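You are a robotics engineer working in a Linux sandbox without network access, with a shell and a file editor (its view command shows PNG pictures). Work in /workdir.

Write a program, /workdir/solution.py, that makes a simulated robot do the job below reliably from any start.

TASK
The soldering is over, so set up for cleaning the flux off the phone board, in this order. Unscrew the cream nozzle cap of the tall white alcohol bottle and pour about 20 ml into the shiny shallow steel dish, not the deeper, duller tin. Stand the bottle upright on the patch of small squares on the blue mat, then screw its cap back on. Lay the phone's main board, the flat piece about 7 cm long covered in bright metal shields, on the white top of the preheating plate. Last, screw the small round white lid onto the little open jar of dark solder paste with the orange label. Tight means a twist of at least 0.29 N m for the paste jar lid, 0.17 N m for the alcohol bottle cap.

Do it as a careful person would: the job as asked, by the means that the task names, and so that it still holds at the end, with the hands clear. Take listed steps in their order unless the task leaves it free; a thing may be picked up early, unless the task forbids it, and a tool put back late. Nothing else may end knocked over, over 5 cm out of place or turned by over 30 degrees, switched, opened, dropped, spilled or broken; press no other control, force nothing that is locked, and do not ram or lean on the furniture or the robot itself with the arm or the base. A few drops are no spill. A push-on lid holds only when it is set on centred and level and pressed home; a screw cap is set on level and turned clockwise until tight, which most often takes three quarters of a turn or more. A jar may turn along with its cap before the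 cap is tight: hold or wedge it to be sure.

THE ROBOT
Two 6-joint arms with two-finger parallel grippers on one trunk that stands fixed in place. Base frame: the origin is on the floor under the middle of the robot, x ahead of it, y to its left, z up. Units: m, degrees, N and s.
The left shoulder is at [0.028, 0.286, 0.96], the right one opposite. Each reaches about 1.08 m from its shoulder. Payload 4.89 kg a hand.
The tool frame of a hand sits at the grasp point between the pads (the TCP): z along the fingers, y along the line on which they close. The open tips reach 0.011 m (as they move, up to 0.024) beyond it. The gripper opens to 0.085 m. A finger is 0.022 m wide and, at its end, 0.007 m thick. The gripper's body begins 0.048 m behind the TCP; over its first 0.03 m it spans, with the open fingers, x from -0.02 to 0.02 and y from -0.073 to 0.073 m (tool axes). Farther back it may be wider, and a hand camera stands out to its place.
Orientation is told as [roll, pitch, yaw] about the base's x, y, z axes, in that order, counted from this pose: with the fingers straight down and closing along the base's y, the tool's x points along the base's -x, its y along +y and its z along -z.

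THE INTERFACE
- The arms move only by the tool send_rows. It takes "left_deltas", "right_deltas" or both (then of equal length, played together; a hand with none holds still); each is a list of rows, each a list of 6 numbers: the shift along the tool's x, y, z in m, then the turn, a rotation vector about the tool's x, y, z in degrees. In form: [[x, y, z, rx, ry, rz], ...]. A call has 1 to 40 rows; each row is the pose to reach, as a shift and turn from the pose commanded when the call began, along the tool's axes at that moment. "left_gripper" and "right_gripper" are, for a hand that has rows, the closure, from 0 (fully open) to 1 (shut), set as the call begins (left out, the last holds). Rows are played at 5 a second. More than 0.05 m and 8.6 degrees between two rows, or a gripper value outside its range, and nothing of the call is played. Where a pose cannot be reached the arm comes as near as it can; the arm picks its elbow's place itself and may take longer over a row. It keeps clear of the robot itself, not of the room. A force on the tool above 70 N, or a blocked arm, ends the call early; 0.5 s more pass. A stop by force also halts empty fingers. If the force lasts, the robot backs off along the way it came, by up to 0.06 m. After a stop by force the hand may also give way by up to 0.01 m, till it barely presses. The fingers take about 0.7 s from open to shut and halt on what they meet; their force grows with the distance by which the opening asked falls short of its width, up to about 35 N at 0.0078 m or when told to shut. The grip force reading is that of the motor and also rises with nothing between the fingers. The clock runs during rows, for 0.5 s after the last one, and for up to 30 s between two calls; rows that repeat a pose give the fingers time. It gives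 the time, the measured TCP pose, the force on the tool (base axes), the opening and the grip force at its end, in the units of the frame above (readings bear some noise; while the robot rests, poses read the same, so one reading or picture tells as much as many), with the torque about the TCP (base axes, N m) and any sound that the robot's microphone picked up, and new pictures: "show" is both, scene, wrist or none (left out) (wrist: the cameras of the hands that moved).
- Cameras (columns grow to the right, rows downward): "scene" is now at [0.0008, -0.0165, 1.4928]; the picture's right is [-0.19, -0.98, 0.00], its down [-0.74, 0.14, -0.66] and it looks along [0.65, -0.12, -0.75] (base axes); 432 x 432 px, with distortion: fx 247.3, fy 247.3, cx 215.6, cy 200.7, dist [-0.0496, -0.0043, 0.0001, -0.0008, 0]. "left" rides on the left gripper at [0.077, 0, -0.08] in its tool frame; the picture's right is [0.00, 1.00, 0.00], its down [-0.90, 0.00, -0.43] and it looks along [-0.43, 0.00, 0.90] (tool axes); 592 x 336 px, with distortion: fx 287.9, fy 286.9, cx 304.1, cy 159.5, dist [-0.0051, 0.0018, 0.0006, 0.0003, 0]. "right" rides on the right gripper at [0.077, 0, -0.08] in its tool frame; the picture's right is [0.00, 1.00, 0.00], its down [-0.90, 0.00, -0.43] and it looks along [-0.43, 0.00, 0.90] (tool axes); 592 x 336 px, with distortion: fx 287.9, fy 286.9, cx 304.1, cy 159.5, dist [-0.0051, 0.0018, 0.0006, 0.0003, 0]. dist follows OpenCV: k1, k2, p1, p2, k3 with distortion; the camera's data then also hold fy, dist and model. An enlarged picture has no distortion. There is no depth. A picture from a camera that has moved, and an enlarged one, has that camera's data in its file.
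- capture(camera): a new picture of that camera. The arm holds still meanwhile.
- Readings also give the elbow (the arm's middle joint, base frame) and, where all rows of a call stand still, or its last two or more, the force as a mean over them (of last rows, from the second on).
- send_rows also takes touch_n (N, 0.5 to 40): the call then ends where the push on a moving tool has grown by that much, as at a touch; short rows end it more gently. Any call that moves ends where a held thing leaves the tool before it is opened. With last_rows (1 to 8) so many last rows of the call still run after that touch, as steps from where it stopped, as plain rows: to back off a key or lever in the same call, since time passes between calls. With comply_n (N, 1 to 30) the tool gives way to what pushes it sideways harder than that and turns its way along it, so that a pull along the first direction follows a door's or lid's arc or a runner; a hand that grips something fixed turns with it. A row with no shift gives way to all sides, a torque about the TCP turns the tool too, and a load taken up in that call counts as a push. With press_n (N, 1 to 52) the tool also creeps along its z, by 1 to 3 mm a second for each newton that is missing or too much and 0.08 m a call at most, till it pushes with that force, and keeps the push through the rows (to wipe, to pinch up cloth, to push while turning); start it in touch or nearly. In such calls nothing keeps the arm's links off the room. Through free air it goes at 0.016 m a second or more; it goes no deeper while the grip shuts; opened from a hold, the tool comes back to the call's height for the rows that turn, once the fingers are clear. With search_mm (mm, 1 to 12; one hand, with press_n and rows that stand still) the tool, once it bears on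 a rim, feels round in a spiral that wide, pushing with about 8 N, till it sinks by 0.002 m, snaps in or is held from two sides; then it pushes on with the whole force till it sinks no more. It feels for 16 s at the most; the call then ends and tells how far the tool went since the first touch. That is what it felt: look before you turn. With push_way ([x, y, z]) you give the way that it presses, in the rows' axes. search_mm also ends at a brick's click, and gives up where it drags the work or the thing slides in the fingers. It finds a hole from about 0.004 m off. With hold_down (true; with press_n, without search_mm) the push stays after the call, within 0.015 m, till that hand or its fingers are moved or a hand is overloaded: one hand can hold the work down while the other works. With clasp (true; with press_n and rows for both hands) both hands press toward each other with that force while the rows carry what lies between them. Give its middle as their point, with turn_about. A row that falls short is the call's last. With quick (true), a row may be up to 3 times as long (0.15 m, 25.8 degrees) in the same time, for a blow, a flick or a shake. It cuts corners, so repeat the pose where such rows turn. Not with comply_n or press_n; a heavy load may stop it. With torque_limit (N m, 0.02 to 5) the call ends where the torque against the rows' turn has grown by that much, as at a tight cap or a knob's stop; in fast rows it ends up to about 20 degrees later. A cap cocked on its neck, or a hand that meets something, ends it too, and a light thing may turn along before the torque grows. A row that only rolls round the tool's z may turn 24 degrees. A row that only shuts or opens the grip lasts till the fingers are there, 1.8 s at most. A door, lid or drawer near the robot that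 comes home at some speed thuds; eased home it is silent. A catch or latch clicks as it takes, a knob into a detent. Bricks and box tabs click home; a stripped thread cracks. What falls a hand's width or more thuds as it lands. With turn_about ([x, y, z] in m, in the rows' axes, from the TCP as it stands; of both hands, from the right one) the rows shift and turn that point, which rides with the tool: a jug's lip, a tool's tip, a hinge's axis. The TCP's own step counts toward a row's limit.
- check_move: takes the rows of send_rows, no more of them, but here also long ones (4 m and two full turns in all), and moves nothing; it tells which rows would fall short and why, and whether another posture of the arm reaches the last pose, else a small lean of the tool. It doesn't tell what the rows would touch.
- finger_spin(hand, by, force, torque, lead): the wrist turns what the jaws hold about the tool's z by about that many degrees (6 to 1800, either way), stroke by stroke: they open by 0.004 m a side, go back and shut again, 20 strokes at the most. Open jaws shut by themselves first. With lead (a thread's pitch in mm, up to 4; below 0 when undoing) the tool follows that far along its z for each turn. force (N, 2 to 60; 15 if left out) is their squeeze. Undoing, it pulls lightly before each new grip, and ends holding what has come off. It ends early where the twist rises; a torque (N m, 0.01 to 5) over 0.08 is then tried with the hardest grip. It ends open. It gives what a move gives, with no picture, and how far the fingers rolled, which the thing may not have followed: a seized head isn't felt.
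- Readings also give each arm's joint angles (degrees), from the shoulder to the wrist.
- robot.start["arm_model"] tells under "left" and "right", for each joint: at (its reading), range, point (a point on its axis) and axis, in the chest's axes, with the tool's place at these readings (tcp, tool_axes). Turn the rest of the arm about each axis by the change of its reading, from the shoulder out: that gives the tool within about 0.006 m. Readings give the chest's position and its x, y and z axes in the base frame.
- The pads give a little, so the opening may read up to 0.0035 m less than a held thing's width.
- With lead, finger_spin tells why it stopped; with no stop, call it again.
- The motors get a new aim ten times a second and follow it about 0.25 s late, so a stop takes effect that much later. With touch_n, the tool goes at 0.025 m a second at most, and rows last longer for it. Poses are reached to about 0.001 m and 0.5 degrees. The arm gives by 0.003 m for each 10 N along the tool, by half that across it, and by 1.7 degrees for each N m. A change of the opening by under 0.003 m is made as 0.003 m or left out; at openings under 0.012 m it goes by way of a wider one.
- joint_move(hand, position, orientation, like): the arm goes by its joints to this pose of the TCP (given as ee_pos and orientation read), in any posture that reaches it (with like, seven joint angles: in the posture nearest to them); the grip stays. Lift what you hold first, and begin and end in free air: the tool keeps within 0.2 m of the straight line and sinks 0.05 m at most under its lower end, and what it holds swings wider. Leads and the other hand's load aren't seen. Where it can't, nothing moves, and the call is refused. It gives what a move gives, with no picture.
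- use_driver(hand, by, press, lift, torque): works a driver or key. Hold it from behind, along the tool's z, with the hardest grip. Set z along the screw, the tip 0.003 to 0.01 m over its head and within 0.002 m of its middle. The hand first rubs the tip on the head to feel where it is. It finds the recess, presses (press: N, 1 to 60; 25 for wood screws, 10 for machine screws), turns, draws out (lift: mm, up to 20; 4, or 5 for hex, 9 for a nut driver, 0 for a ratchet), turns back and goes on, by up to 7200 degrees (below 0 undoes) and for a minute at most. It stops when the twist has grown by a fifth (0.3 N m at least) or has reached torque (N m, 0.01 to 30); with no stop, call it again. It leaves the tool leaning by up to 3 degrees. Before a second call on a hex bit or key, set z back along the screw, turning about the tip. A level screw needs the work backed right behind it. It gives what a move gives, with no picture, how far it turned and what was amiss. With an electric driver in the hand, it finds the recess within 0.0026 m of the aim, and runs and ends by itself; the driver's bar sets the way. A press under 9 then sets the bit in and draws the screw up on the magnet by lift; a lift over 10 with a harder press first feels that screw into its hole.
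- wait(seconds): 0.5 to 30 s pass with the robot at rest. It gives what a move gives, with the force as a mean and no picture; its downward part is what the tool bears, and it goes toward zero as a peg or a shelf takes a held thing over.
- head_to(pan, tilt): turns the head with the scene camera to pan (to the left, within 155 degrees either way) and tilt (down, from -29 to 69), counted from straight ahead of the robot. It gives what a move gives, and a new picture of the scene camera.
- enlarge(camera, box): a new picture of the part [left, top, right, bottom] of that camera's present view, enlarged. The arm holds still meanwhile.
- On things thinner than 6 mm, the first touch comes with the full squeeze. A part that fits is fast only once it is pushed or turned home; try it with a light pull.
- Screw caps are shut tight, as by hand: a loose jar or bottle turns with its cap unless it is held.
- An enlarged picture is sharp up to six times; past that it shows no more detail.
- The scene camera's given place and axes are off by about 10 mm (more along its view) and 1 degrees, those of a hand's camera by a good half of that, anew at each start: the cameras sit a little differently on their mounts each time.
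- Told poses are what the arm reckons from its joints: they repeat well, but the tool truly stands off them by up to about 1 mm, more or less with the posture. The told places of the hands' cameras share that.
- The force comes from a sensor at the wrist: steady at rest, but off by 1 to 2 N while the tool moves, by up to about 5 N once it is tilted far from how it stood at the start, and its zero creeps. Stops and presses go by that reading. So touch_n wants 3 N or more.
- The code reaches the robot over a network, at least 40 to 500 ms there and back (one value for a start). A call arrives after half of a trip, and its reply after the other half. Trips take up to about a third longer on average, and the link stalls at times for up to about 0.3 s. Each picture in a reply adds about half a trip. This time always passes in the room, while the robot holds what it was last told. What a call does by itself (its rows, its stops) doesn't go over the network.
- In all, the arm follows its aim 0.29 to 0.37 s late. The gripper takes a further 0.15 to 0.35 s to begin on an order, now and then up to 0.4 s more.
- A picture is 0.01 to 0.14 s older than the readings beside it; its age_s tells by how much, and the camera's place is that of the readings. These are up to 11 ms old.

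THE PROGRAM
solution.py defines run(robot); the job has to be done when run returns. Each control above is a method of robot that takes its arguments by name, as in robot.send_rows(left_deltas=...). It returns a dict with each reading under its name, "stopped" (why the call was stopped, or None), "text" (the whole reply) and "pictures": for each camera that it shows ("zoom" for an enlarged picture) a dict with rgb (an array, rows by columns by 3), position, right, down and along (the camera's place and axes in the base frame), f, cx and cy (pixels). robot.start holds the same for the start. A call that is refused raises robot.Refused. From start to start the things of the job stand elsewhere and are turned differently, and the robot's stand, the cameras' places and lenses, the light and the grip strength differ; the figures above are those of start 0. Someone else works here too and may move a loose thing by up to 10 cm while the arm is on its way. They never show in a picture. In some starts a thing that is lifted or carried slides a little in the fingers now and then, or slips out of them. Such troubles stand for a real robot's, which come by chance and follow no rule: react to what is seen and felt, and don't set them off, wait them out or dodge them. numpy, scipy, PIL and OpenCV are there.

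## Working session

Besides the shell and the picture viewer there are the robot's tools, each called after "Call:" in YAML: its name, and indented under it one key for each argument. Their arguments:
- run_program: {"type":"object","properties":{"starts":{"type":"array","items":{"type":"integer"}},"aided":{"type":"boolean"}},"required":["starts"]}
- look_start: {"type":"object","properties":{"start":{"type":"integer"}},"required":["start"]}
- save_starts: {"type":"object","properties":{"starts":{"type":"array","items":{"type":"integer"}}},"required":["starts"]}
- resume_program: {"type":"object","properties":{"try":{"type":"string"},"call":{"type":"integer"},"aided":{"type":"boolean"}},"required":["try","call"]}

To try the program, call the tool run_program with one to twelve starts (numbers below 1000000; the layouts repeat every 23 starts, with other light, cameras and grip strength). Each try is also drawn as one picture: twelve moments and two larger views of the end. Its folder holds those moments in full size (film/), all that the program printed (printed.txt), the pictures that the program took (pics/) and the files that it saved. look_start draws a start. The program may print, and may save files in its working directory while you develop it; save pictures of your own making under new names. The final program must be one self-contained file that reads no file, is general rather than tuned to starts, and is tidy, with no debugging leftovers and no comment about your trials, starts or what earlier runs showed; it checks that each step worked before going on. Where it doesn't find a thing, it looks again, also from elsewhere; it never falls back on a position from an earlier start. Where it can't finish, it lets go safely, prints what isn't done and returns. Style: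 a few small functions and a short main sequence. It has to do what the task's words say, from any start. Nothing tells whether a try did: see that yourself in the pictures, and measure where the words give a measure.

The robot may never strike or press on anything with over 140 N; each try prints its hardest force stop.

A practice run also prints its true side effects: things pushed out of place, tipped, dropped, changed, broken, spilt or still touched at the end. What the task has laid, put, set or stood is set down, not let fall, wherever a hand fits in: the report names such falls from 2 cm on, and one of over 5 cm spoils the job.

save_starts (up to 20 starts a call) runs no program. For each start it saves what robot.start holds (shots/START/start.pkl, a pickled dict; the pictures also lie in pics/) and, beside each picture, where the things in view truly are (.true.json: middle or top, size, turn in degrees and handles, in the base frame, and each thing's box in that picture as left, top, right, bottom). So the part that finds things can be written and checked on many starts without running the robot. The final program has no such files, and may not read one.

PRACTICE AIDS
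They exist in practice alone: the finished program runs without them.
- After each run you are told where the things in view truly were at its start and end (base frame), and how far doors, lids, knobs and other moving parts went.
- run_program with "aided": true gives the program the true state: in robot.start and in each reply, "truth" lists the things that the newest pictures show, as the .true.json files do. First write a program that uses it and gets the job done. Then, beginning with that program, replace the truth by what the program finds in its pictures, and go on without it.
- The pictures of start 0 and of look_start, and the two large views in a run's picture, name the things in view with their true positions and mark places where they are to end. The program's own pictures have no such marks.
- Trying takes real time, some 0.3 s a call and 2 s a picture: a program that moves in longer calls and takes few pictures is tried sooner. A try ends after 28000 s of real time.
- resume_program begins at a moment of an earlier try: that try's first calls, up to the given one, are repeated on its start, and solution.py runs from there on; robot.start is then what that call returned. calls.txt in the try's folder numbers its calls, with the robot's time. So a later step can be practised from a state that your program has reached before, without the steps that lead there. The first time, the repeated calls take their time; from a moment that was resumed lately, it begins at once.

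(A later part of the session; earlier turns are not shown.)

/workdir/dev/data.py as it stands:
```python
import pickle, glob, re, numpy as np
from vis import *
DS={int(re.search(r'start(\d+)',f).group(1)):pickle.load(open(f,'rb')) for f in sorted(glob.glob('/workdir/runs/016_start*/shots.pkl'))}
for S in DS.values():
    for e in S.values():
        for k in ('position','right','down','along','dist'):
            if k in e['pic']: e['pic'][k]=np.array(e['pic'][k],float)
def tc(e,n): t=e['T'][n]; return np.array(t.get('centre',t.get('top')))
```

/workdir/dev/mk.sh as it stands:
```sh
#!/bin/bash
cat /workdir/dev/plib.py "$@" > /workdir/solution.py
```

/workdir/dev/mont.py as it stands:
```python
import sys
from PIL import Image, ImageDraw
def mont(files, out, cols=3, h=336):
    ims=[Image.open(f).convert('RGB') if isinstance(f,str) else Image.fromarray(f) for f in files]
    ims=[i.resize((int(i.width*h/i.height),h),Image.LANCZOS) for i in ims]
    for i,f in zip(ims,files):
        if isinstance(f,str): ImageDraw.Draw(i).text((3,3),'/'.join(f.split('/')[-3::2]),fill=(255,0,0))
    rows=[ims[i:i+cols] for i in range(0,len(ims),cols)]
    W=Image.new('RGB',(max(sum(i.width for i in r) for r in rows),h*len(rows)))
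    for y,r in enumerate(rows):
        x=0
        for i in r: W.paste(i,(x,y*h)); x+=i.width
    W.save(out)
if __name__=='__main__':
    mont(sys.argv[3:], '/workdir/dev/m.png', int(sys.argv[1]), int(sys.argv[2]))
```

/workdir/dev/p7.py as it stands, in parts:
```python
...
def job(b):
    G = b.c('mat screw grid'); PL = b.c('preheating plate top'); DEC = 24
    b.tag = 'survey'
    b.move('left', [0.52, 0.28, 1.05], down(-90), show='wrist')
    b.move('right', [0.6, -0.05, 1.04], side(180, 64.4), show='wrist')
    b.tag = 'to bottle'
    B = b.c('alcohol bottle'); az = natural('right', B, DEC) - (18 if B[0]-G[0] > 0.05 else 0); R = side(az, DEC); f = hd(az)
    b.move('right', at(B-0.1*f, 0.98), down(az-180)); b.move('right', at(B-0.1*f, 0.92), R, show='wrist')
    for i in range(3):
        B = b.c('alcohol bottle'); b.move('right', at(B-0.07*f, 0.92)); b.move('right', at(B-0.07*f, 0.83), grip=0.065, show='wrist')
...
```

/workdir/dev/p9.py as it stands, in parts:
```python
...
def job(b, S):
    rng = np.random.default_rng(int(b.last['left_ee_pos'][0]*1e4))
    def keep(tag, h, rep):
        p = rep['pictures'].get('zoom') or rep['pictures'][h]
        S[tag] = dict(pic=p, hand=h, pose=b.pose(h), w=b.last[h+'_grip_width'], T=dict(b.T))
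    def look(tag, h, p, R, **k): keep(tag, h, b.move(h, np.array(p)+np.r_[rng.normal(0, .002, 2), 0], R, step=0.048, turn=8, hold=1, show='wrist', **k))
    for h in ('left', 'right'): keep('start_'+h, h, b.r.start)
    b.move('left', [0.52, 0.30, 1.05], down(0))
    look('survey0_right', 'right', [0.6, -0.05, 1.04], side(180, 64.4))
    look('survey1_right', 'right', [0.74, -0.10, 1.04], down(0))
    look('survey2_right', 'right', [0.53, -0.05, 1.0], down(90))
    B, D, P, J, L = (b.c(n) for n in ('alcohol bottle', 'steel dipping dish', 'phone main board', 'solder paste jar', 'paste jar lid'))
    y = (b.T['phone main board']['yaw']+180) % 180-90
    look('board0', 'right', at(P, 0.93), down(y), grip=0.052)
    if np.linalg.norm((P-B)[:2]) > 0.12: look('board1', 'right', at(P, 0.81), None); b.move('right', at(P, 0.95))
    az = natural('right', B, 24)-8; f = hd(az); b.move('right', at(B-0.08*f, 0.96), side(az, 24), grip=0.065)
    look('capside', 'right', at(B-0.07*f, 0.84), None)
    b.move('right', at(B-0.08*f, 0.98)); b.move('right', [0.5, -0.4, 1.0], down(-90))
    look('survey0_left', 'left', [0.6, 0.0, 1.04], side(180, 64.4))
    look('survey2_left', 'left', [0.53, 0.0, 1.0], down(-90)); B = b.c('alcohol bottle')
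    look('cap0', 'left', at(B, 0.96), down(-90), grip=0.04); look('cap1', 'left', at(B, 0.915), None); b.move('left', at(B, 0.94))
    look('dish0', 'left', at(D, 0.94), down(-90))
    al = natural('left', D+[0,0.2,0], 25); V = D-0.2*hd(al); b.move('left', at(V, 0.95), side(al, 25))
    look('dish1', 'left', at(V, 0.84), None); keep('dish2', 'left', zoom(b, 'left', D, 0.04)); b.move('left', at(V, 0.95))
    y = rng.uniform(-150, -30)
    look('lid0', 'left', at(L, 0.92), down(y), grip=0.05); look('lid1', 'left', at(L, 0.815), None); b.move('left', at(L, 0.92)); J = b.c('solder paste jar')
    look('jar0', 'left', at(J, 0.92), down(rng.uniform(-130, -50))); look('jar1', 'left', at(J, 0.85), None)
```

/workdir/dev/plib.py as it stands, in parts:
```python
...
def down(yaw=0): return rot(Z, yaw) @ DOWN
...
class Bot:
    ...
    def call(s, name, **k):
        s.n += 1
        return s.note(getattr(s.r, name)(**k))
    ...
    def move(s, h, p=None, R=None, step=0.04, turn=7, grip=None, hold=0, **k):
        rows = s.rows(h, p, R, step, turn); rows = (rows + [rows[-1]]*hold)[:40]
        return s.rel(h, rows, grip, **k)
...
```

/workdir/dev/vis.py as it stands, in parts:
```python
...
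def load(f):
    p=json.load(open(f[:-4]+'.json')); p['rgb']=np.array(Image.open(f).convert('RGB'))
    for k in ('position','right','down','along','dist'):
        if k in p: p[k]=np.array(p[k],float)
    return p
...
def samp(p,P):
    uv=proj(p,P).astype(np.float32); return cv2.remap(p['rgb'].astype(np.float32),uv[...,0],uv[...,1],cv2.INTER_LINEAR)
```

View /workdir/dev/m.png

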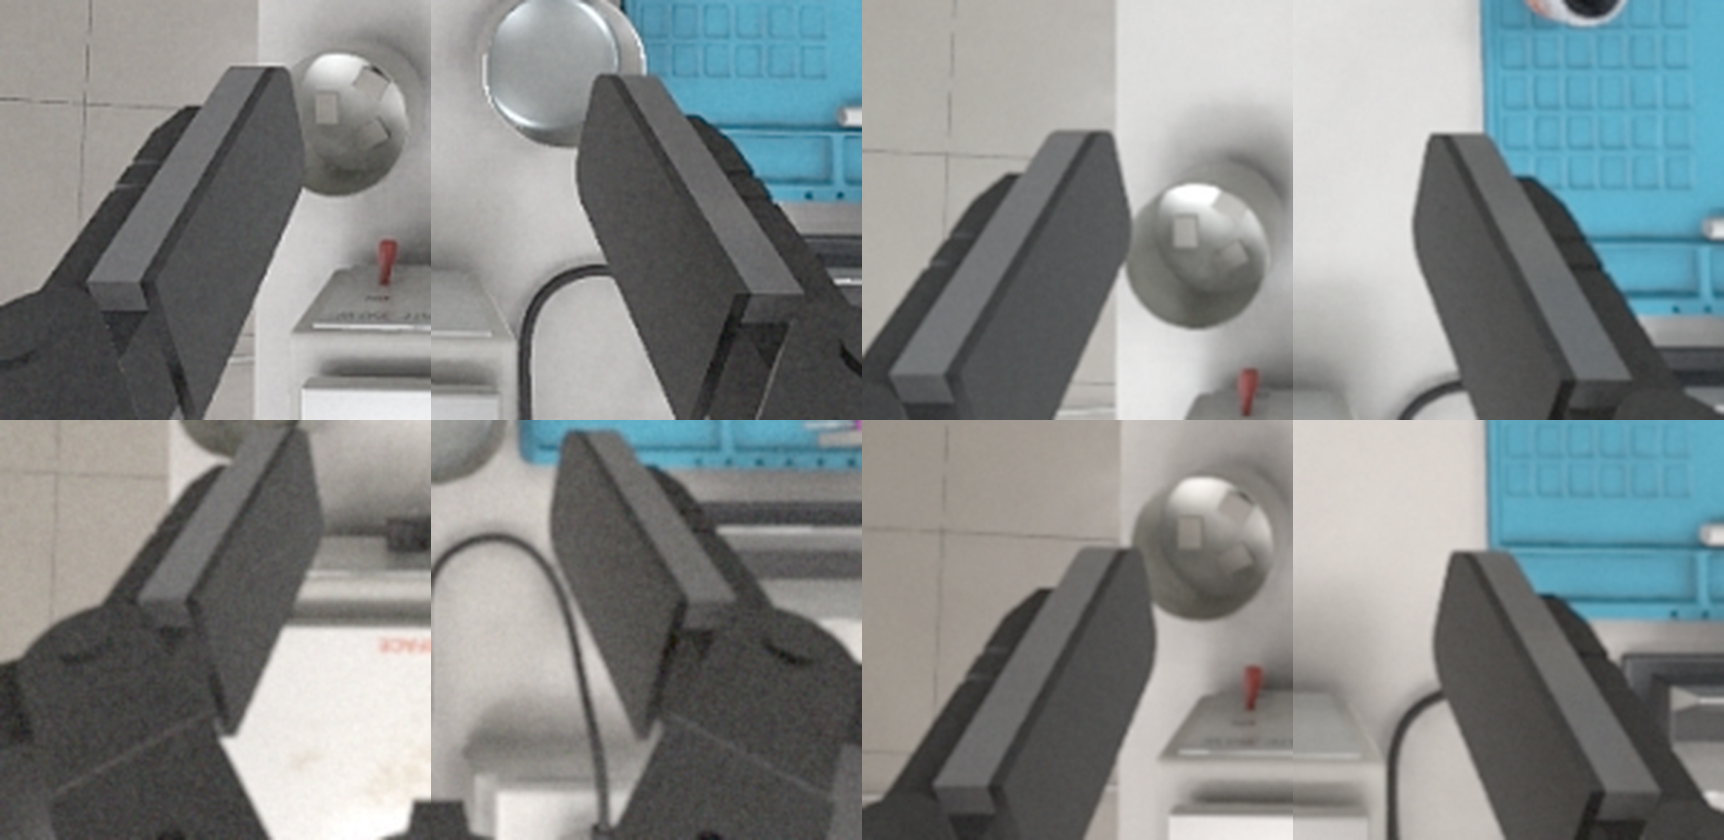

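```bash
cd /workdir/dev; cat > see.py <<'EOF'
import itertools
import cv2
import numpy as np
from scipy.spatial.transform import Rotation as Rot

TABLE, MAT, PLATE = 0.750, 0.753, 0.829
X, Y, Z = np.eye(3)
LIGHT, RED, BLUE = np.eye(3)

def at(place, z): return np.array([place[0], place[1], z])
def heading(degrees):
    a = np.radians(degrees)
    return np.stack([np.cos(a), np.sin(a), 0 * a], -1)

class View:
    def __init__(self, picture, tool, mount=np.zeros(6)):
        self.picture, self.tool = picture, tool
        tcp, axes = tool
        fix = Rot.from_rotvec(axes @ mount[3:]).as_matrix()
        self.eye = tcp + fix.T @ (np.array(picture['position']) - tcp - axes @ mount[:3])
        self.axes = np.array([picture[k] for k in ('right', 'down', 'along')]) @ fix
        r, g, b = cv2.split(np.log(cv2.GaussianBlur(np.float32(picture['rgb']), (0, 0), 0.8) + 8))
        self.colours = cv2.merge([(r + g + b) / 3, cv2.GaussianBlur(r - g, (0, 0), 1), cv2.GaussianBlur(b - g, (0, 0), 1)])

    def pixels(self, points):
        p = self.picture
        q = (points - self.eye) @ self.axes.T
        x, y = (np.clip(q[..., i] / np.maximum(q[..., 2], 1e-3), -2, 2) for i in (0, 1))
        k1, k2, p1, p2, _ = p.get('dist', np.zeros(5))
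        r = x * x + y * y
        s = 1 + r * (k1 + r * k2) + 2 * (p1 * y + p2 * x)
        return p['f'] * (x * s + p2 * r) + p['cx'], p.get('fy', p['f']) * (y * s + p1 * r) + p['cy']

    def colour(self, points):
        u, v = (np.float32(a).reshape(-1, points.shape[-2]) for a in self.pixels(points))
        return np.concatenate([cv2.remap(self.colours, u[i:i+30000], v[i:i+30000], cv2.INTER_LINEAR, borderValue=[np.nan] * 3) for i in range(0, len(u), 30000)]).reshape(points.shape)

    def step(self, points, outward):
        return np.nan_to_num(self.colour(points - outward) - self.colour(points + outward))

def soft(x, scale): return x / np.hypot(x, scale)

def climb(score, guess, unit, steps, reach=2):
    grid = np.array(list(itertools.product(range(-reach, reach + 1), repeat=len(guess)))) * unit
    for step in steps:
        tries = guess + grid * step
        scores = score(tries, step)
        guess = tries[np.argmax(scores)]
    return guess, scores.max()

def finger_outline(width, a=0.010, b=0.0093, tip=0.0114):
    h = width / 2
    edges = [([a, h + 0.001, b], [a, h + 0.0065, b], [0.8, 0, 0.6]), ([0.011, h + 0.0075, 0.003], [0.011, h + 0.0075, 0.007], Y),
             ([-0.004, h, tip], [0.005, h, tip], -Y), ([-0.011, h, -0.015], [-0.011, h, 0.003], -Y)]
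    points = np.concatenate([np.linspace(a, b, 6) for a, b, _ in edges])
    normals = np.repeat([n for _, _, n in edges], 6, axis=0)
    return [np.concatenate([a, a * [1, -1, 1]]) for a in (points, normals)]

def calibrate(views, width=0.085, **k):
    points, normals = finger_outline(width, **k)
    sight = np.array([-0.6, 0, 0.8])
    def score(tries, step):
        moved = points + tries[:, None, :3] + tries[:, None, 3:] * np.cross(sight, points)
        return np.mean([soft(-v.step(v.tool[0] + moved @ v.tool[1].T, max(step, 0.0005) * normals @ v.tool[1].T) @ LIGHT, 0.5) for v in views], (0, 2))
    best, fit = climb(score, np.zeros(4), [1, 1, 1, 8], 0.004 * 0.65 ** np.arange(10))
    return np.r_[best[:3], best[3] * sight], fit
EOF
python - <<'EOF'
from data import *
from see import *
import time
np.set_printoptions(precision=1)
ims=[];A=[]
for s,S in DS.items():
    for h in ('left','right'):
        V=[View(e['pic'],e['pose']) for t,e in S.items() if e['hand']==h and t.startswith(('start','survey'))]
        if len(V)<2: continue
        t=time.time(); m,f=calibrate(V); t=time.time()-t; A.append(m)
        print(s,h,m*1000,round(f,2),round(t,1),[(np.abs(calibrate([v])[0]-m)[:3].max()*1000).round(1).item() for v in V])
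        if h=='right' and s in (26,36,42,31):
            e=S['survey0_right']; v=View(e['pic'],e['pose'],m); P=finger_outline(.085)[0]@v.tool[1].T+v.tool[0]
            im=cv2.resize(np.uint8((e['pic']['rgb']/255.)**.6*255),None,fx=4,fy=4,interpolation=cv2.INTER_CUBIC)
            for u,w in zip(*v.pixels(P)): cv2.circle(im,(int(u*4+2),int(w*4+2)),1,(255,0,0),-1)
            ims+=[im[720:1300,600:1000],im[720:1300,1500:1900]]
print(np.mean(A,0)*1000,np.std(A,0)*1000)
mont(ims[:4],'m.png',4,580)
EOF
```

```text
26 left [  5.   -0.1 -10.9   4.5  -0.   -6. ] 0.43 0.1 [2.4, 0.2, 0.5]
26 right [-0.4  1.3  1.6 -7.2  0.   9.6] 0.66 0.1 [0.2, 0.1, 0.3, 0.2]
27 left [-2.5 -2.7  1.3 -2.1  0.   2.9] 0.43 0.1 [3.2, 4.2, 0.9]
27 right [-6.9  9.3  4.4  4.6 -0.  -6.1] 0.54 0.1 [0.4, 0.8, 2.3, 0.6]
29 left [ 4.8 -0.8 -5.7 -0.2  0.   0.3] 0.39 0.1 [5.7, 0.1, 1.7]
29 right [ 3.   9.5  7.4  2.  -0.  -2.7] 0.58 0.1 [0.3, 0.3, 0.3, 0.8]
31 left [-1.5  2.9  0.4 -4.8  0.   6.4] 0.47 0.1 [0.3, 0.7, 0.8]
31 right [-7.4  0.6 -2.6 -1.9  0.   2.5] 0.58 0.1 [0.3, 0.1, 0.4, 0.7]
32 left [  2.2  -5.4  -5.    9.6  -0.  -12.8] 0.38 0.1 [5.5, 0.5, 1.0]
32 right [-2.4 -1.1 -7.7  4.5 -0.  -5.9] 0.57 0.1 [0.9, 0.4, 0.5, 0.6]
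34 left [ 0.4  0.8 -5.2 -2.9  0.   3.9] 0.39 0.1 [0.9, 0.6, 5.9]
34 right [  4.8  -6.  -10.6  -0.1   0.    0.2] 0.56 0.1 [5.5, 0.3, 0.2, 1.1]
36 left [ 0.2  0.  -5.4  6.4 -0.  -8.5] 0.4 0.1 [0.6, 0.2, 7.6]
36 right [-6.3 -2.5 -4.  -0.6  0.   0.8] 0.6 0.1 [0.2, 0.3, 0.4, 0.6]
37 right [ 7.3  2.  -7.2 -3.8  0.   5. ] 0.58 0.1 [0.1, 0.5, 0.4, 1.0]
38 left [ -0.4   3.5 -12.3  -1.5   0.    2. ] 0.42 0.1 [5.8, 0.4, 1.2]
38 right [ 1.5 -4.9 -4.3 -0.1  0.   0.1] 0.58 0.1 [0.1, 0.2, 0.1, 2.2]
42 right [ 2.2  1.  12.8 -0.9  0.   1.2] 0.54 0.1 [1.0, 6.4, 0.8, 0.5]
44 left [ 3.7 -2.2 -2.6 -4.   0.   5.4] 0.38 0.1 [0.8, 0.9, 1.2]
44 right [-0.6 -4.2  3.6  2.1 -0.  -2.7] 0.58 0.1 [0.3, 0.3, 0.1, 1.0]
45 left [-1.4 -5.2 -4.1  0.1 -0.  -0.1] 0.38 0.1 [6.1, 0.5, 0.9]
45 right [-7.1  0.3  3.6  4.5 -0.  -6. ] 0.51 0.1 [0.2, 0.9, 0.5, 4.6]
[-0.1 -0.2 -2.4  0.4  0.  -0.5] [4.1 4.  6.1 4.  0.  5.3]
```

View /workdir/dev/m.png

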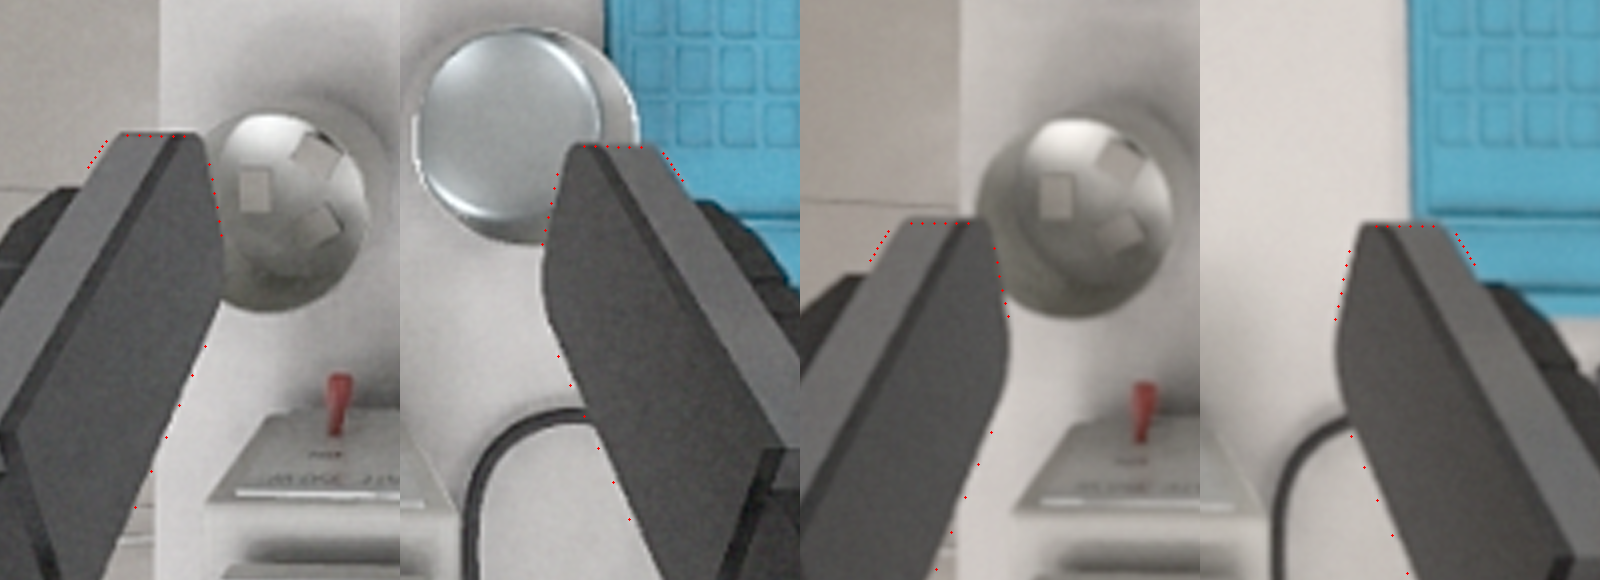

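```bash
cd /workdir/dev; python - <<'EOF'
import re
s=open('see.py').read()
a=s.index('def finger_outline'); b=s.index('def calibrate')
s=s[:a]+'''def finger_outline(width, top=0.0093, thick=0.0070, tip=0.0114, far=-0.0095, dx=0):
    h = width / 2
    edges = [([0.010, h + 0.001, top], [0.010, h + 0.006, top], [0.8, 0, 0.6]), ([0.011, h + thick, 0.003], [0.011, h + thick, 0.007], Y),
             ([-0.004, h, tip], [0.005, h, tip], -Y), ([far, h, -0.012], [far, h, 0.003], -Y)]
    points = np.concatenate([np.linspace(a, b, 6) for a, b, _ in edges])+[dx,0,0]
    normals = np.repeat([n for _, _, n in edges], 6, axis=0)
    return [np.concatenate([a, a * [1, -1, 1]]) for a in (points, normals)]

'''+s[b:]
s=s.replace("[1, 1, 1, 8], 0.004 * 0.65 ** np.arange(10))","[1, 1, 1, 8], 0.004 * 0.7 ** np.arange(12), 3)")
open('see.py','w').write(s)
EOF
python - <<'EOF'
from data import *
from see import *
np.set_printoptions(precision=2)
VV=[[View(e['pic'],e['pose']) for t,e in S.items() if e['hand']=='right' and t.startswith(('survey'))] for s,S in DS.items()]
# per-point normal residuals after the fit
R=[]
for V in VV:
    m,f=calibrate(V); P,N=finger_outline(.085); o=np.linspace(-.0015,.0015,61)
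    r=0
    for v in V:
        v=View(v.picture,v.tool,m); p,A=v.tool
        r=r+soft(-v.step(p+(P+o[:,None,None]*N)@A.T,.0004*N@A.T)@LIGHT,.5)
    R.append(o[r.argmax(0)].reshape(2,4,6))
print(np.median(R,0)*1000)
EOF
```

```text
[[[ 0.28  0.18  0.15  0.28  0.33  0.3 ]
  [ 0.   -0.02 -0.1  -0.07 -0.07 -0.05]
  [-0.25 -0.25 -0.27 -0.25 -0.25 -0.25]
  [ 0.2   0.18  0.2   0.15  0.15  0.08]]

 [[ 0.3   0.15  0.1   0.35  0.35  0.35]
  [-0.1  -0.27 -0.22 -0.2  -0.12 -0.22]
  [-0.22 -0.2  -0.2  -0.27 -0.15 -0.25]
  [ 0.2   0.15  0.23  0.2   0.12  0.18]]]
```

```bash
cd /workdir/dev; cat > see.py <<'EOF'
import itertools
import cv2
import numpy as np
from scipy.spatial.transform import Rotation as Rot

TABLE, MAT, PLATE = 0.750, 0.753, 0.829
X, Y, Z = np.eye(3)
LIGHT, RED, BLUE = np.array([[1 / 3, 1 / 3, 1 / 3], [1, -1, 0], [0, -1, 1]])

def at(place, z): return np.array([place[0], place[1], z])
def heading(degrees):
    a = np.radians(degrees)
    return np.stack([np.cos(a), np.sin(a), 0 * a], -1)

class View:
    def __init__(self, picture, tool, mount=np.zeros(6), white=200):
        self.picture, self.tool = picture, tool
        tcp, axes = tool
        fix = Rot.from_rotvec(axes @ mount[3:]).as_matrix()
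        self.eye = tcp + fix.T @ (np.array(picture['position']) - tcp - axes @ mount[:3])
        self.axes = np.array([picture[k] for k in ('right', 'down', 'along')]) @ fix
        self.rgb = cv2.GaussianBlur(np.float32(picture['rgb'] / white), (0, 0), 0.8)

    def pixels(self, points):
        p = self.picture
        q = (points - self.eye) @ self.axes.T
        x, y = (np.clip(q[..., i] / np.maximum(q[..., 2], 1e-3), -2, 2) for i in (0, 1))
        k1, k2, p1, p2, _ = p.get('dist', np.zeros(5))
        r = x * x + y * y
        s = 1 + r * (k1 + r * k2) + 2 * (p1 * y + p2 * x)
        return p['f'] * (x * s + p2 * r) + p['cx'], p.get('fy', p['f']) * (y * s + p1 * r) + p['cy']

    def colour(self, points):
        u, v = (np.float32(a).reshape(-1, points.shape[-2]) for a in self.pixels(points))
        return cv2.remap(self.rgb, u, v, cv2.INTER_LINEAR, borderValue=[np.nan] * 3).reshape(points.shape)

    def step(self, points, outward):
        return np.nan_to_num(self.colour(points - outward) - self.colour(points + outward))

def soft(x, scale): return x / np.hypot(x, scale)

def climb(score, guess, basis, steps):
    grid = np.array(list(itertools.product(range(-3, 4), repeat=len(basis)))) @ basis
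    for step in steps:
        tries = guess + grid * step
        scores = score(tries, step)
        guess = tries[np.argmax(scores)]
    return guess, scores.max()

def finger_outline(top=0.0093, thick=0.0070, tip=0.0114, far=-0.0105, dx=0):
    h = 0.0425
    edges = [([0.010, h + 0.001, top], [0.010, h + 0.006, top], [0.8, 0, 0.6]), ([0.011, h + thick, 0.003], [0.011, h + thick, 0.007], Y),
             ([-0.004, h, tip], [0.005, h, tip], -Y), ([far, h, -0.012], [far, h, 0.003], -Y)]
    points = np.concatenate([np.linspace(a, b, 6) for a, b, _ in edges])+[dx,0,0]
    normals = np.repeat([n for _, _, n in edges], 6, axis=0)
    return [np.concatenate([a, a * [1, -1, 1]]) for a in (points, normals)]

def calibrate(views, **k):
    points, normals = finger_outline(**k)
    def score(tries, step):
        moved = points + tries[:, None, :3] + np.cross(tries[:, None, 3:], points)
        return np.mean([soft(-v.step(v.tool[0] + moved @ v.tool[1].T, max(step, 0.0005) * normals @ v.tool[1].T) @ LIGHT, 0.2) for v in views], (0, 2))
    basis = np.array([[0.8, 0, 0.6, 0, 0, 0], [0, 1, 0, 0, 0, 0], [-1.2, 0, 1.6, 0, 0, 0], [0, 0, 0, -3, 0, 4]])
    mount, fit = climb(score, np.zeros(6), basis, 0.004 * 0.7 ** np.arange(12))
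    rgb = np.concatenate([v.picture['rgb'][::4, ::4].reshape(-1, 3) for v in views]) + 1.0
    grey = rgb[(rgb.max(1) < 245) & (rgb.max(1) < 1.25 * rgb.min(1))]
    grey = grey[grey[:, 1] > np.percentile(grey[:, 1], 70)]
    return mount, np.median(grey[:, 1]) * np.median(grey / grey[:, 1:2], 0)
EOF
python - <<'EOF'
from data import *
from see import *
np.set_printoptions(precision=2)
VV=[[View(e['pic'],e['pose']) for t,e in S.items() if e['hand']=='right' and t.startswith(('survey'))] for s,S in DS.items()]
R=[];M=[]
for V in VV:
    m,f=calibrate(V); P,N=finger_outline(); o=np.linspace(-.0015,.0015,61); M.append(m)
    r=0
    print(m*1000,f,[(np.abs(calibrate([v])[0]-m)[:3].max()*1000).round(1).item() for v in V])
    for v in V:
        v=View(v.picture,v.tool,m); p,A=v.tool
        r=r+soft(-v.step(p+(P+o[:,None,None]*N)@A.T,.0004*N@A.T)@LIGHT,.2)
    R.append(o[r.argmax(0)].reshape(2,4,6))
print(np.median(R,0)*1000, np.mean(M,0)*1000)
EOF
```

```text
[-0.16  1.28  1.49 -7.22  0.    9.63] [182.9  180.   178.96] [0.2, 0.3, 0.3]
[-7.16  9.28  4.54  2.78  0.   -3.7 ] [204.17 185.   175.54] [0.6, 2.3, 0.5]
[ 3.1   9.35  7.5   1.09  0.   -1.45] [172.04 171.   170.19] [0.3, 0.2, 0.8]
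[-7.36  0.47 -2.33 -1.77  0.    2.36] [177.82 170.   163.78] [0.3, 0.4, 0.7]
[-2.38 -1.2  -7.61  4.9   0.   -6.54] [203.54 194.   188.1 ] [0.4, 0.3, 0.5]
[  4.84  -6.27 -10.54  -0.92   0.     1.23] [207.23 197.   186.9 ] [0.3, 0.4, 1.0]
[-6.51 -2.55 -3.71 -1.21  0.    1.62] [196.   196.   194.11] [0.3, 0.3, 0.7]
[ 7.37  1.83 -7.06 -3.53  0.    4.71] [199.11 191.   182.87] [0.4, 0.4, 0.8]
[ 1.99 -4.81 -4.14  2.76  0.   -3.68] [194.02 195.   191.65] [0.2, 0.4, 1.6]
[ 2.02  0.94 13.41 -0.34  0.    0.45] [209.92 202.   193.76] [6.3, 0.5, 0.4]
[-0.34 -4.28  3.66  1.25  0.   -1.67] [182.19 174.   171.92] [0.4, 0.2, 0.8]
[-6.94  0.12  3.84  4.42  0.   -5.89] [199.82 202.   201.05] [0.4, 0.6, 1.0]
[[[ 0.18  0.15  0.13  0.2   0.15  0.2 ]
  [-0.07 -0.1  -0.1  -0.12 -0.1  -0.02]
  [-0.12 -0.17 -0.15 -0.15 -0.15 -0.15]
  [-0.02 -0.02 -0.05 -0.02 -0.05 -0.05]]

 [[ 0.15  0.05  0.05  0.12  0.15  0.15]
  [-0.2  -0.15 -0.17 -0.3  -0.33 -0.25]
  [-0.15 -0.15 -0.17 -0.17 -0.17 -0.22]
  [-0.02 -0.07 -0.02  0.03 -0.07 -0.1 ]]] [-0.96  0.35 -0.08  0.18  0.   -0.24]
```

```bash
cd /workdir/dev; python - <<'EOF'
from vis import *
p=load('../runs/007_start0/pics/026_zoom.png'); a=np.radians(-22); ex=np.array([np.cos(a),np.sin(a),0]); ey=np.array([-np.sin(a),np.cos(a),0])
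gx,gy=np.meshgrid(np.arange(-40,40,.1),np.arange(40,-40,-.1)); P=np.array([.57,-.258,.751])+gx[...,None]*ex/1000+gy[...,None]*ey/1000
im=np.uint8(samp(p,P))
for k in range(0,800,50):
    c=(255,0,0) if k==400 else (0,120,255)
    im[k,::3]=c; im[::3,k]=c; cv2.putText(im,str(k//10-40),(k+2,12),0,.4,(255,0,0)); cv2.putText(im,str(40-k//10),(2,k-2),0,.4,(255,0,0))
mont([im]+[np.array(Image.open(f'../runs/011_start{s}/pics/081_right.png').convert('RGB'))[20:260,210:390] for s in (0,1)],'m.png',3,800)
EOF
```

```text
(no output)
```

View /workdir/dev/m.png

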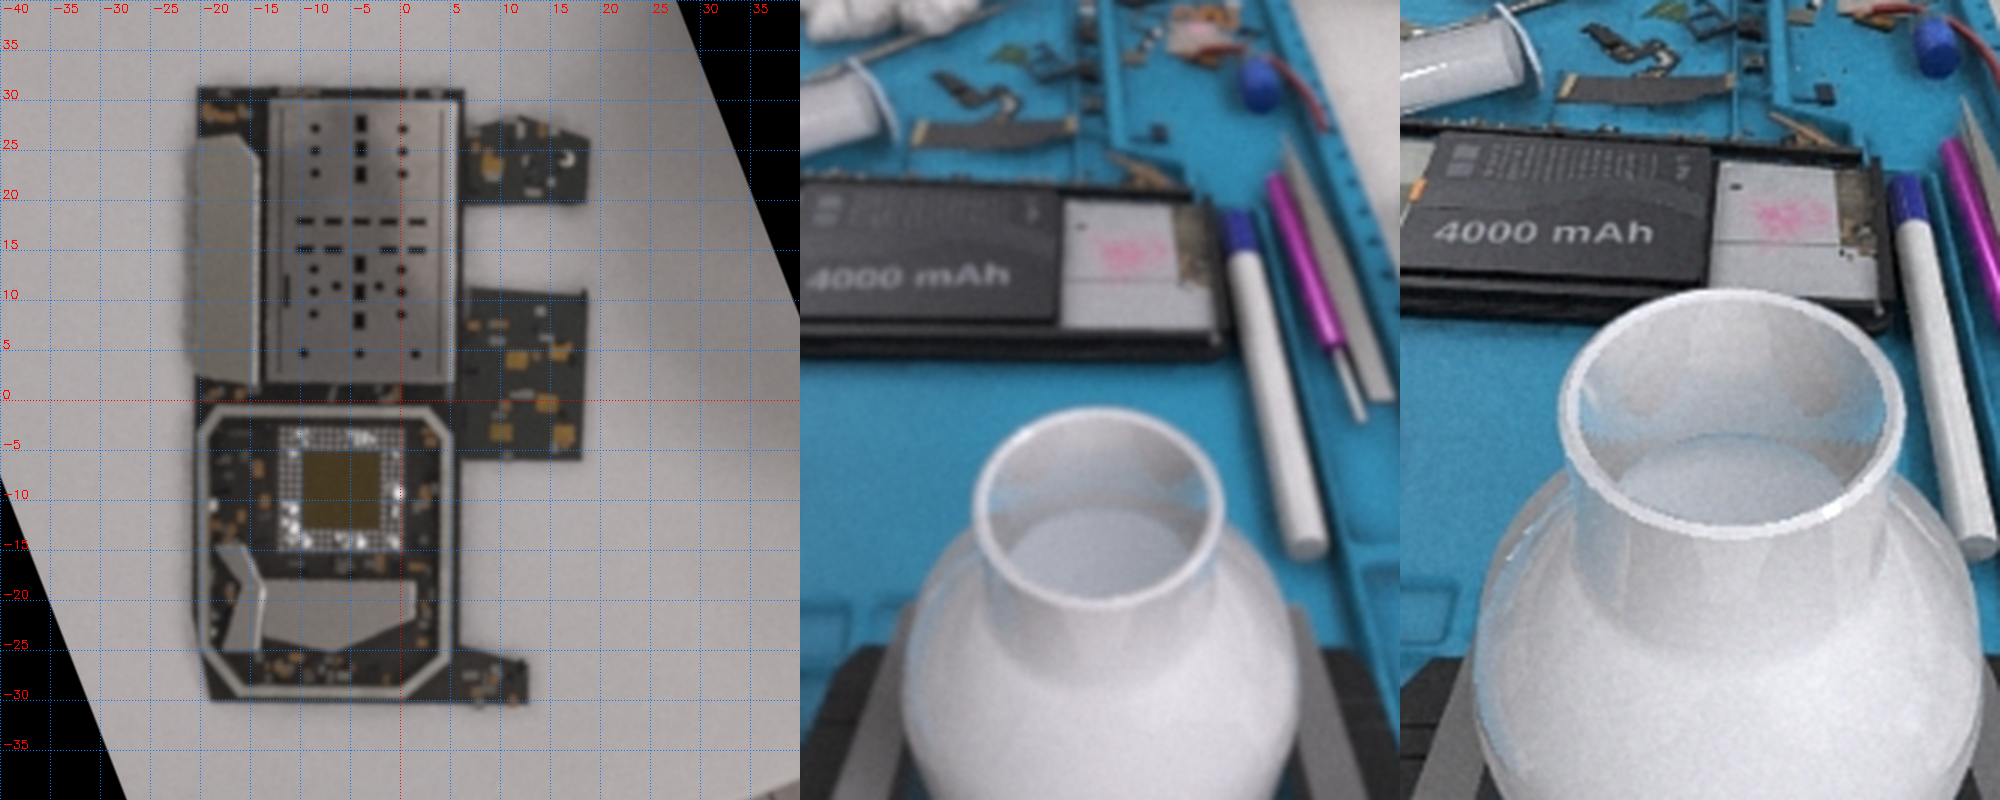

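```bash
cd /workdir/dev; sed -i 's/thick=0.0070, tip=0.0114/thick=0.0068, tip=0.011/' see.py; cat > det.py <<'EOF'
from see import *
ROUND = heading(np.arange(0, 360, 10))

def ramp(x, low, high): return np.nan_to_num(np.clip((x - low) / (high - low), 0, 1))

def ring(view, places, radius, far, near=None):
    centres = places[:, None, :3]
    away = ((centres - view.eye) * ROUND).sum(-1, keepdims=True) > -radius
    return centres + radius * ROUND + np.where(away, far, far if near is None else near) * Z

def shade(view, points):
    rgb = view.colour(points).mean(1)
    light = rgb @ LIGHT
    return light, rgb @ RED / (light + 0.03), rgb @ BLUE / (light + 0.03)

def polygon(corners, places, spacing):
    sides = [(np.array(a), np.subtract(b, a)) for a, b in zip(corners, corners[1:])]
    marks = np.array([(a + t * d, [-d[1], d[0]] / np.hypot(*d)) for a, d in sides for t in np.linspace(0, 1, int(np.hypot(*d) / spacing) + 2)[1:-1]])
    turned = marks @ np.stack([heading(places[:, 3]), heading(places[:, 3] + 90)], 1)[:, None]
    return places[:, None, :3] + turned[:, :, 0] / 1000, turned[:, :, 1]

def like_cap(view, places, gap):
    edge = soft(-view.step(ring(view, places, 0.0122, 0.108, 0.095), gap * ROUND) @ BLUE, 0.04).mean(1)
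    light, red, blue = shade(view, ring(view, places, 0.007, 0.106, 0.100))
    return edge * ramp(light, 0.3, 0.45) * ramp(-blue, 0.015, 0.04) * ramp(np.abs(red), 0.09, 0.05)

def like_dish(view, places, gap):
    rim = ring(view, places, 0.0352, 0.028)
    edge = soft(np.abs(view.step(rim, gap * ROUND) @ LIGHT) - np.abs(view.step(rim, gap * np.cross(Z, ROUND)) @ LIGHT), 0.08).mean(1)
    _, red, blue = shade(view, ring(view, places, 0.014, 0.017))
    return edge * ramp(-red, 0.005, 0.025) * ramp(blue - red, 0.3, 0.2)

def like_jar(view, places, gap):
    paste, rim = (view.colour(ring(view, places, r, 0.031)) for r in (0.0137 - gap, 0.0137 + min(gap, 0.001)))
    light, _, _ = shade(view, ring(view, places, 0.008, 0.031))
    return soft(np.nan_to_num(rim - paste) @ X, 0.25).mean(1) * ramp(light, 0.5, 0.3)

def like_lid(view, places, gap):
    edge = soft(view.step(ring(view, places, 0.0177, 0.007, 0), gap * ROUND) @ RED, 0.15).mean(1)
    light, red, _ = shade(view, ring(view, places, 0.009, 0.0075))
    return edge * ramp(light, 0.5, 0.7) * ramp(np.abs(red), 0.15, 0.08)

BOARD = [(-19.5, -22), (-19.5, 30.7), (7.5, 30.7), (7.5, 27), (20, 26), (19.7, 19), (7.5, 19), (7.5, 10.5), (20, 10), (19.4, -6.5), (7.5, -6.5), (7.5, -25), (14, -26.5), (14, -30.7), (-18, -30.7)]
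def like_board(view, places, gap):
    points, outward = polygon(BOARD, places, 5.5)
    return soft(-view.step(points + 0.001 * Z, gap * outward) @ Z, 0.15).mean(1)

def like_patch(view, places, gap):
    points, outward = polygon([(145, 60), (145, -55), (-145, -55), (-145, 60)], places, 15)
    return soft(-view.step(points, gap * outward) @ RED, 0.1).mean(1)

def like_plate(view, places, gap):
    points, outward = polygon([(-58, -98), (-58, 98), (58, 98), (58, -98), (-58, -98)], places, 15)
    light, _, _ = shade(view, ring(view, places, 0.045, 0))
    return soft(view.step(points, gap * outward) @ LIGHT, 0.05).mean(1) * ramp(light, 0.6, 0.8)

def search(like, views, centre, span, turns=(0,)):
    def score(places, step):
        parts = np.array_split(places, len(places) // 4000 + 1)
        each = np.sort([np.concatenate([like(view, p, max(step, 0.0005, 1.2 * view.grain(centre))) for p in parts]) for view in views], 0)
        return each[len(views) // 2:].mean(0)
    xs, ys = (np.arange(-s, s, 0.004) for s in np.broadcast_to(span, 2))
    places = np.array(list(itertools.product(xs, ys, [0], turns))) + np.r_[centre, 0]
    scores = score(places, 0.003)
    basis = np.diag([1, 1, 0, 2000])[[0, 1, 3] if len(turns) > 1 else [0, 1]]
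    found = []
    for _ in range(4):
        guess = places[np.argmax(scores)]
        scores[np.linalg.norm((places - guess) * [1, 1, 0, 0.0003], axis=1) < 0.01] = -1
        found.append(climb(score, guess, basis, [0.0015, 0.0007, 0.0003, 0.0001]))
    return sorted(found, key=lambda f: -f[1])
View.grain = lambda s, P: np.linalg.norm(P - s.eye) / s.picture['f']
EOF
cat > t1.py <<'EOF'
from data import *
from det import *
import time, sys
np.set_printoptions(precision=1)
TH=dict(cap=(like_cap,'alcohol bottle',TABLE),dish=(like_dish,'steel dipping dish',TABLE),jar=(like_jar,'solder paste jar',MAT),lid=(like_lid,'paste jar lid',MAT),board=(like_board,'phone main board',TABLE),patch=(like_patch,'mat screw grid',MAT),plate=(like_plate,'preheating plate top',PLATE))
CAL={}
for s,S in DS.items():
    for h in ('left','right'):
        E=[e for t,e in S.items() if e['hand']==h and t.startswith(('start','survey'))]
        if len(E)<2: continue
        CAL[s,h]=calibrate([View(dict(E[0]['pic'],rgb=np.max([e['pic']['rgb'] for e in E],0)),E[0]['pose'])])[0], calibrate([View(e['pic'],e['pose']) for e in E])[1]
def V(s,t): e=DS[s][t]; return View(e['pic'],e['pose'],*CAL[s,e['hand']])
def true(e,n):
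    return tc(e,'mat screw grid')+[-.029,.066,0] if n=='lid' else tc(e,TH[n][1])
def rep(F,T):
    p,sc=F[0]; other=max([f[1] for f in F if np.linalg.norm(f[0][:2]-p[:2])>.02],default=0); return f'{(p[:2]-T[:2])*1000} {sc:.2f}/{other:.2f}'
if __name__=='__main__':
  for s,S in DS.items():
    VV=[V(s,t) for t in S if t in('survey0_right','survey0_left','survey2_right','survey2_left')]; e=S['survey2_right']; G=true(e,'patch'); print(s,end=' '); t0=time.time()
    for n in sys.argv[1:]:
        like,name,z=TH[n]
        if n=='plate': F=search(like,[V(s,'survey1_right')],np.array([.8,-.1,z]),.15)
        elif n=='patch': F=search(like,VV,np.array([.55,.12,z]),.15)
        else: F=search(like,VV,at(G+[0,-.12,0],z),(.16,.27),range(0,360,15) if n=='board' else [0])
        print(n,rep(F,true(e,n)),end=' | ')
    print(round(time.time()-t0,1))
EOF
python t1.py cap dish jar lid patch plate; python t1.py board
```

```text
26 cap [ 0.4 -1.3] 0.77/0.25 | dish [-0.5 -2. ] 0.66/0.37 | jar [ 1.4 -2.7] 0.84/0.31 | lid [ 0.7 -4.1] 0.75/0.37 | patch [ 3.8 -8. ] 0.48/0.47 | plate [-4.  -0.6] 0.84/0.68 | 1.9
27 cap [ 0.4 -0.4] 0.81/0.31 | dish [ 1.4 -0.8] 0.86/0.00 | jar [ 33.9 130.4] 0.31/0.30 | lid [ 0.5 -0.3] 0.75/0.44 | patch [ 2.6 -3.8] 0.81/0.52 | plate [-0.2  0.1] 0.90/0.71 | 1.7
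29 cap [-1.6  0.5] 0.85/0.27 | dish [-3.8 -1.2] 0.63/0.34 | jar [-0.2  1.9] 0.64/0.25 | lid [-1.   3.9] 0.57/0.34 | patch [ 0.9 -6.9] 0.49/0.40 | plate [-0.6  0.7] 0.84/0.67 | 1.5
31 cap [0.3 0.1] 0.80/0.27 | dish [-2.   0.1] 0.76/0.37 | jar [ 0.8 -0.2] 0.77/0.26 | lid [-1.4  0. ] 0.71/0.39 | patch [ 3.5 -5.1] 0.68/0.55 | plate [0.  0.1] 0.82/0.69 | 1.5
32 cap [0.8 2. ] 0.89/0.28 | dish [2.4 0.5] 0.83/0.40 | jar [0.4 1.1] 0.83/0.27 | lid [0.2 3. ] 0.73/0.42 | patch [ 3.  -4.1] 0.69/0.49 | plate [1.9 0.7] 0.83/0.71 | 1.8
34 cap [-1.9 -1.4] 0.72/0.24 | dish [-3.8 -0.7] 0.81/0.45 | jar [-1.  -0.9] 0.82/0.31 | lid [-1.4 -1.6] 0.72/0.38 | patch [ 1.7 -6.4] 0.72/0.57 | plate [-1.7 -0.6] 0.93/0.62 | 1.7
36 cap [0.7 0.3] 0.83/0.25 | dish [-1.4  0.4] 0.80/0.46 | jar [0.5 0.3] 0.80/0.33 | lid [-0.6  1.4] 0.75/0.43 | patch [ 1.7 -4.2] 0.75/0.52 | plate [-0.5  0.2] 0.79/0.66 | 1.5
37 cap [ 0.2 -0.6] 0.76/0.30 | dish [-1.8 -1.6] 0.64/0.42 | jar [-1.9 -0.5] 0.85/0.45 | lid [-2.7  0.2] 0.74/0.39 | patch [ 0.8 -4.9] 0.78/0.59 | plate [-2.  -0.9] 0.96/0.65 | 0.8
38 cap [-0.4 -1. ] 0.85/0.25 | dish [-2.  -1.1] 0.76/0.48 | jar [ 0.3 -1.7] 0.86/0.31 | lid [ 0.3 -1.7] 0.74/0.37 | patch [ 3.7 -6.5] 0.78/0.58 | plate [-1.6 -1.8] 0.78/0.66 | 2.0
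42 cap [-0.6 -1.4] 0.55/0.41 | dish [-1.3 -1. ] 0.71/0.00 | jar [-3.   1.1] 0.82/0.33 | lid [-4.   2.6] 0.69/0.42 | patch [-1.8 -2.5] 0.78/0.57 | plate [-2.8 -0.2] 0.94/0.60 | 0.8
44 cap [ 0.  -1.4] 0.75/0.24 | dish [ 1.8 -1.9] 0.81/0.43 | jar [ 1.  -2.7] 0.83/0.31 | lid [ 1.4 -2.7] 0.75/0.40 | patch [ 5.9 -6.7] 0.65/0.45 | plate [-0.7 -2.6] 0.77/0.66 | 1.8
45 cap [ 0.  -0.6] 0.73/0.23 | dish [-0.1 -1.4] 0.85/0.46 | jar [ 1.5 -1.5] 0.79/0.28 | lid [0.3 0. ] 0.72/0.38 | patch [ 4.2 -5.4] 0.75/0.54 | plate [-0.7 -0.4] 0.95/0.59 | 1.6
26 board [ 0.5 -3.6] 0.91/0.48 | 6.0
27 board [-0.3  0.9] 0.82/0.45 | 5.5
29 board [-0.6 -0.5] 0.85/0.45 | 5.4
31 board [1.2 0.1] 0.80/0.45 | 5.5
32 board [2.2 1.2] 0.86/0.42 | 5.1
34 board [-3.4 -0.5] 0.77/0.45 | 4.9
36 board [1.2 0.5] 0.87/0.47 | 4.8
37 board [-1.6  0.5] 0.90/0.51 | 2.6
38 board [ 1.  -1.5] 0.89/0.47 | 5.2
42 board [-1.5 -1.6] 0.88/0.50 | 2.9
44 board [ 0.7 -3.3] 0.73/0.47 | 5.5
45 board [-0.1 -0.5] 0.90/0.46 | 5.1
```

```bash
cd /workdir/dev; sed -i 's/\[(145, 60), (145, -55), (-145, -55), (-145, 60)\]/[(147, 60), (147, -60), (-143, -60), (-143, 60)]/' det.py; cat > t2.py <<'EOF'
from t1 import *
R={}
for s,S in DS.items():
    if 'cap0' not in S: continue
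    for t in ('board0','board1','capside','cap0','cap1','dish0','dish1','dish2','lid0','lid1','jar0','jar1'):
        if t not in S: continue
        n=t.rstrip('012').replace('side',''); like,_,z=TH[n]; e=S[t]; T=true(e,n)
        F=search(like,[V(s,t)],at(T,z)+[.001,.001,0],.11,range(0,360,15) if n=='board' else [0]); p,sc=F[0]
        other=max([f[1] for f in F if np.linalg.norm(f[0][:2]-p[:2])>.02],default=0)
        d=at(p[:3]-T,0); y=e['pose'][1][:,1]; x=np.cross(y,-Z)
        R.setdefault(t,[]).append([d@x*1000,d@y*1000,sc,other])
np.set_printoptions(precision=2,linewidth=250)
for t,r in R.items():
    r=np.array(r); print(t,'x',r[:,0].round(1),'y',r[:,1].round(1),'mean',r[:,:2].mean(0),'min',r[:,2].min().round(2),'other',r[:,3].max().round(2))
EOF
python t2.py
```

```text
board0 x [ 2.8 -1.8  0.2  0.9 -1.4  3.4 -0.1  1.1  1.1  2.2] y [-2.   1.6 -1.  -1.1  0.5 -1.9  1.7  1.3 -3.2  2.3] mean [ 0.84 -0.19] min 0.57 other 0.43
board1 x [1.8 0.4 0.3 0.7 2.7] y [-1.8 -1.2 -0.6  1.2 -0.4] mean [ 1.19 -0.54] min 0.51 other 0.38
capside x [2.  0.3 2.9 2.9 3.5 3.4 2.2 2.1 2.9 3.7] y [ 0.3 -0.9  1.2 -0.3  0.3 -1.1 -0.8  1.   0.5 -0.4] mean [ 2.6  -0.02] min 0.64 other 0.43
cap0 x [ 0.2 -3.3  0.2  0.4  0.5 -0.3 -1.3  1.9 -1.7 -0.9] y [-0.8  0.2 -2.8 -0.4 -2.6 -2.3 -0.1  1.  -1.2 -1.2] mean [-0.43 -1.02] min 0.61 other 0.25
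cap1 x [ 0.5 -3.4 -0.1  0.2  0.8 -0.2 -1.8  1.8 -1.3 -1. ] y [-1.2 -0.2 -2.5 -0.2 -1.8 -1.9 -0.4  1.2 -1.5 -1.2] mean [-0.45 -0.97] min 0.59 other 0.24
dish0 x [ 1.2 -4.1  0.8  1.8  1.3  0.7 -0.1  3.  -1.2 -0.4] y [-1.9  1.7 -3.9 -0.6 -4.3 -3.8 -0.6 -0.2 -3.  -2.1] mean [ 0.3  -1.87] min 0.62 other 0.32
dish1 x [ 0.7  1.5  4.5  4.4 10.7 -1.   2.2  3.7  0.1 -2.2] y [ -2.4   2.   -1.5  -0.5 -28.8  -2.    1.2  -3.4  -0.7  -1.8] mean [ 2.46 -3.79] min 0.09 other 0.36
dish2 x [-0.2  0.8  3.9  4.3  9.2 -0.8  2.4  4.5 -0.7 -2.6] y [ -2.3   1.   -1.4  -0.4 -27.1  -1.5   2.4  -2.1  -0.1  -0.8] mean [ 2.07 -3.22] min 0.11 other 0.37
lid0 x [ 0.4 -2.5  0.3  1.1  0.6 -0.9 -1.5  2.3 -1.2 -1. ] y [-1.2 -0.5 -2.9  0.3 -3.5 -2.7  1.   1.  -1.4 -0.9] mean [-0.24 -1.09] min 0.68 other 0.41
lid1 x [ 1.  -1.8  0.1  0.8  1.4 -1.  -2.2  2.1 -0.8 -0.1] y [-0.6 -0.2 -2.1 -0.1 -1.4 -2.3  0.5  1.1 -1.1 -0.7] mean [-0.04 -0.69] min 0.63 other 0.31
jar0 x [-0.6 -2.7  1.3  0.9  1.   0.2 -1.2  2.9 -1.2 -0.7] y [-0.1  0.1 -2.5  0.1 -2.8 -1.6  0.6  0.9 -1.5 -1.3] mean [-0.01 -0.81] min 0.88 other 0.46
jar1 x [-0.3 -2.2  0.6  0.7  1.4 -0.3 -1.4  2.9 -1.  -0.3] y [ 0.3  0.1 -2.2 -0.3 -1.5 -1.2 -0.1  0.9 -1.1 -1.3] mean [ 0.01 -0.64] min 0.89 other 0.46
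```

```bash
cd /workdir; python - <<'EOF'
s=open('dev/p9.py').read(); a=s.index("    b.move('left', [0.52, 0.30")
s=s[:a]+'''    for i,(x,y) in enumerate([(.55,.08),(.55,-.12),(.45,-.12),(.45,.08)]): look(f'survey{i}_left','left',[x,y,1.04],down(0))
    L=b.c('mat screw grid')+[-.029,.066,0]
    for y in (100,10,-80,-170):
        look(f'lid0_{y}','left',at(L,.92),down(y),grip=.05); look(f'lid1_{y}','left',at(L,.815),None)
        if y==10: b.call('wait',seconds=2); keep('lid2_10','left',b.call('capture',camera='left'))
        b.move('left',at(L,.92))
'''
open('dev/p10.py','w').write(s)
EOF
dev/mk.sh dev/p10.py
```

```text
(no output)
```

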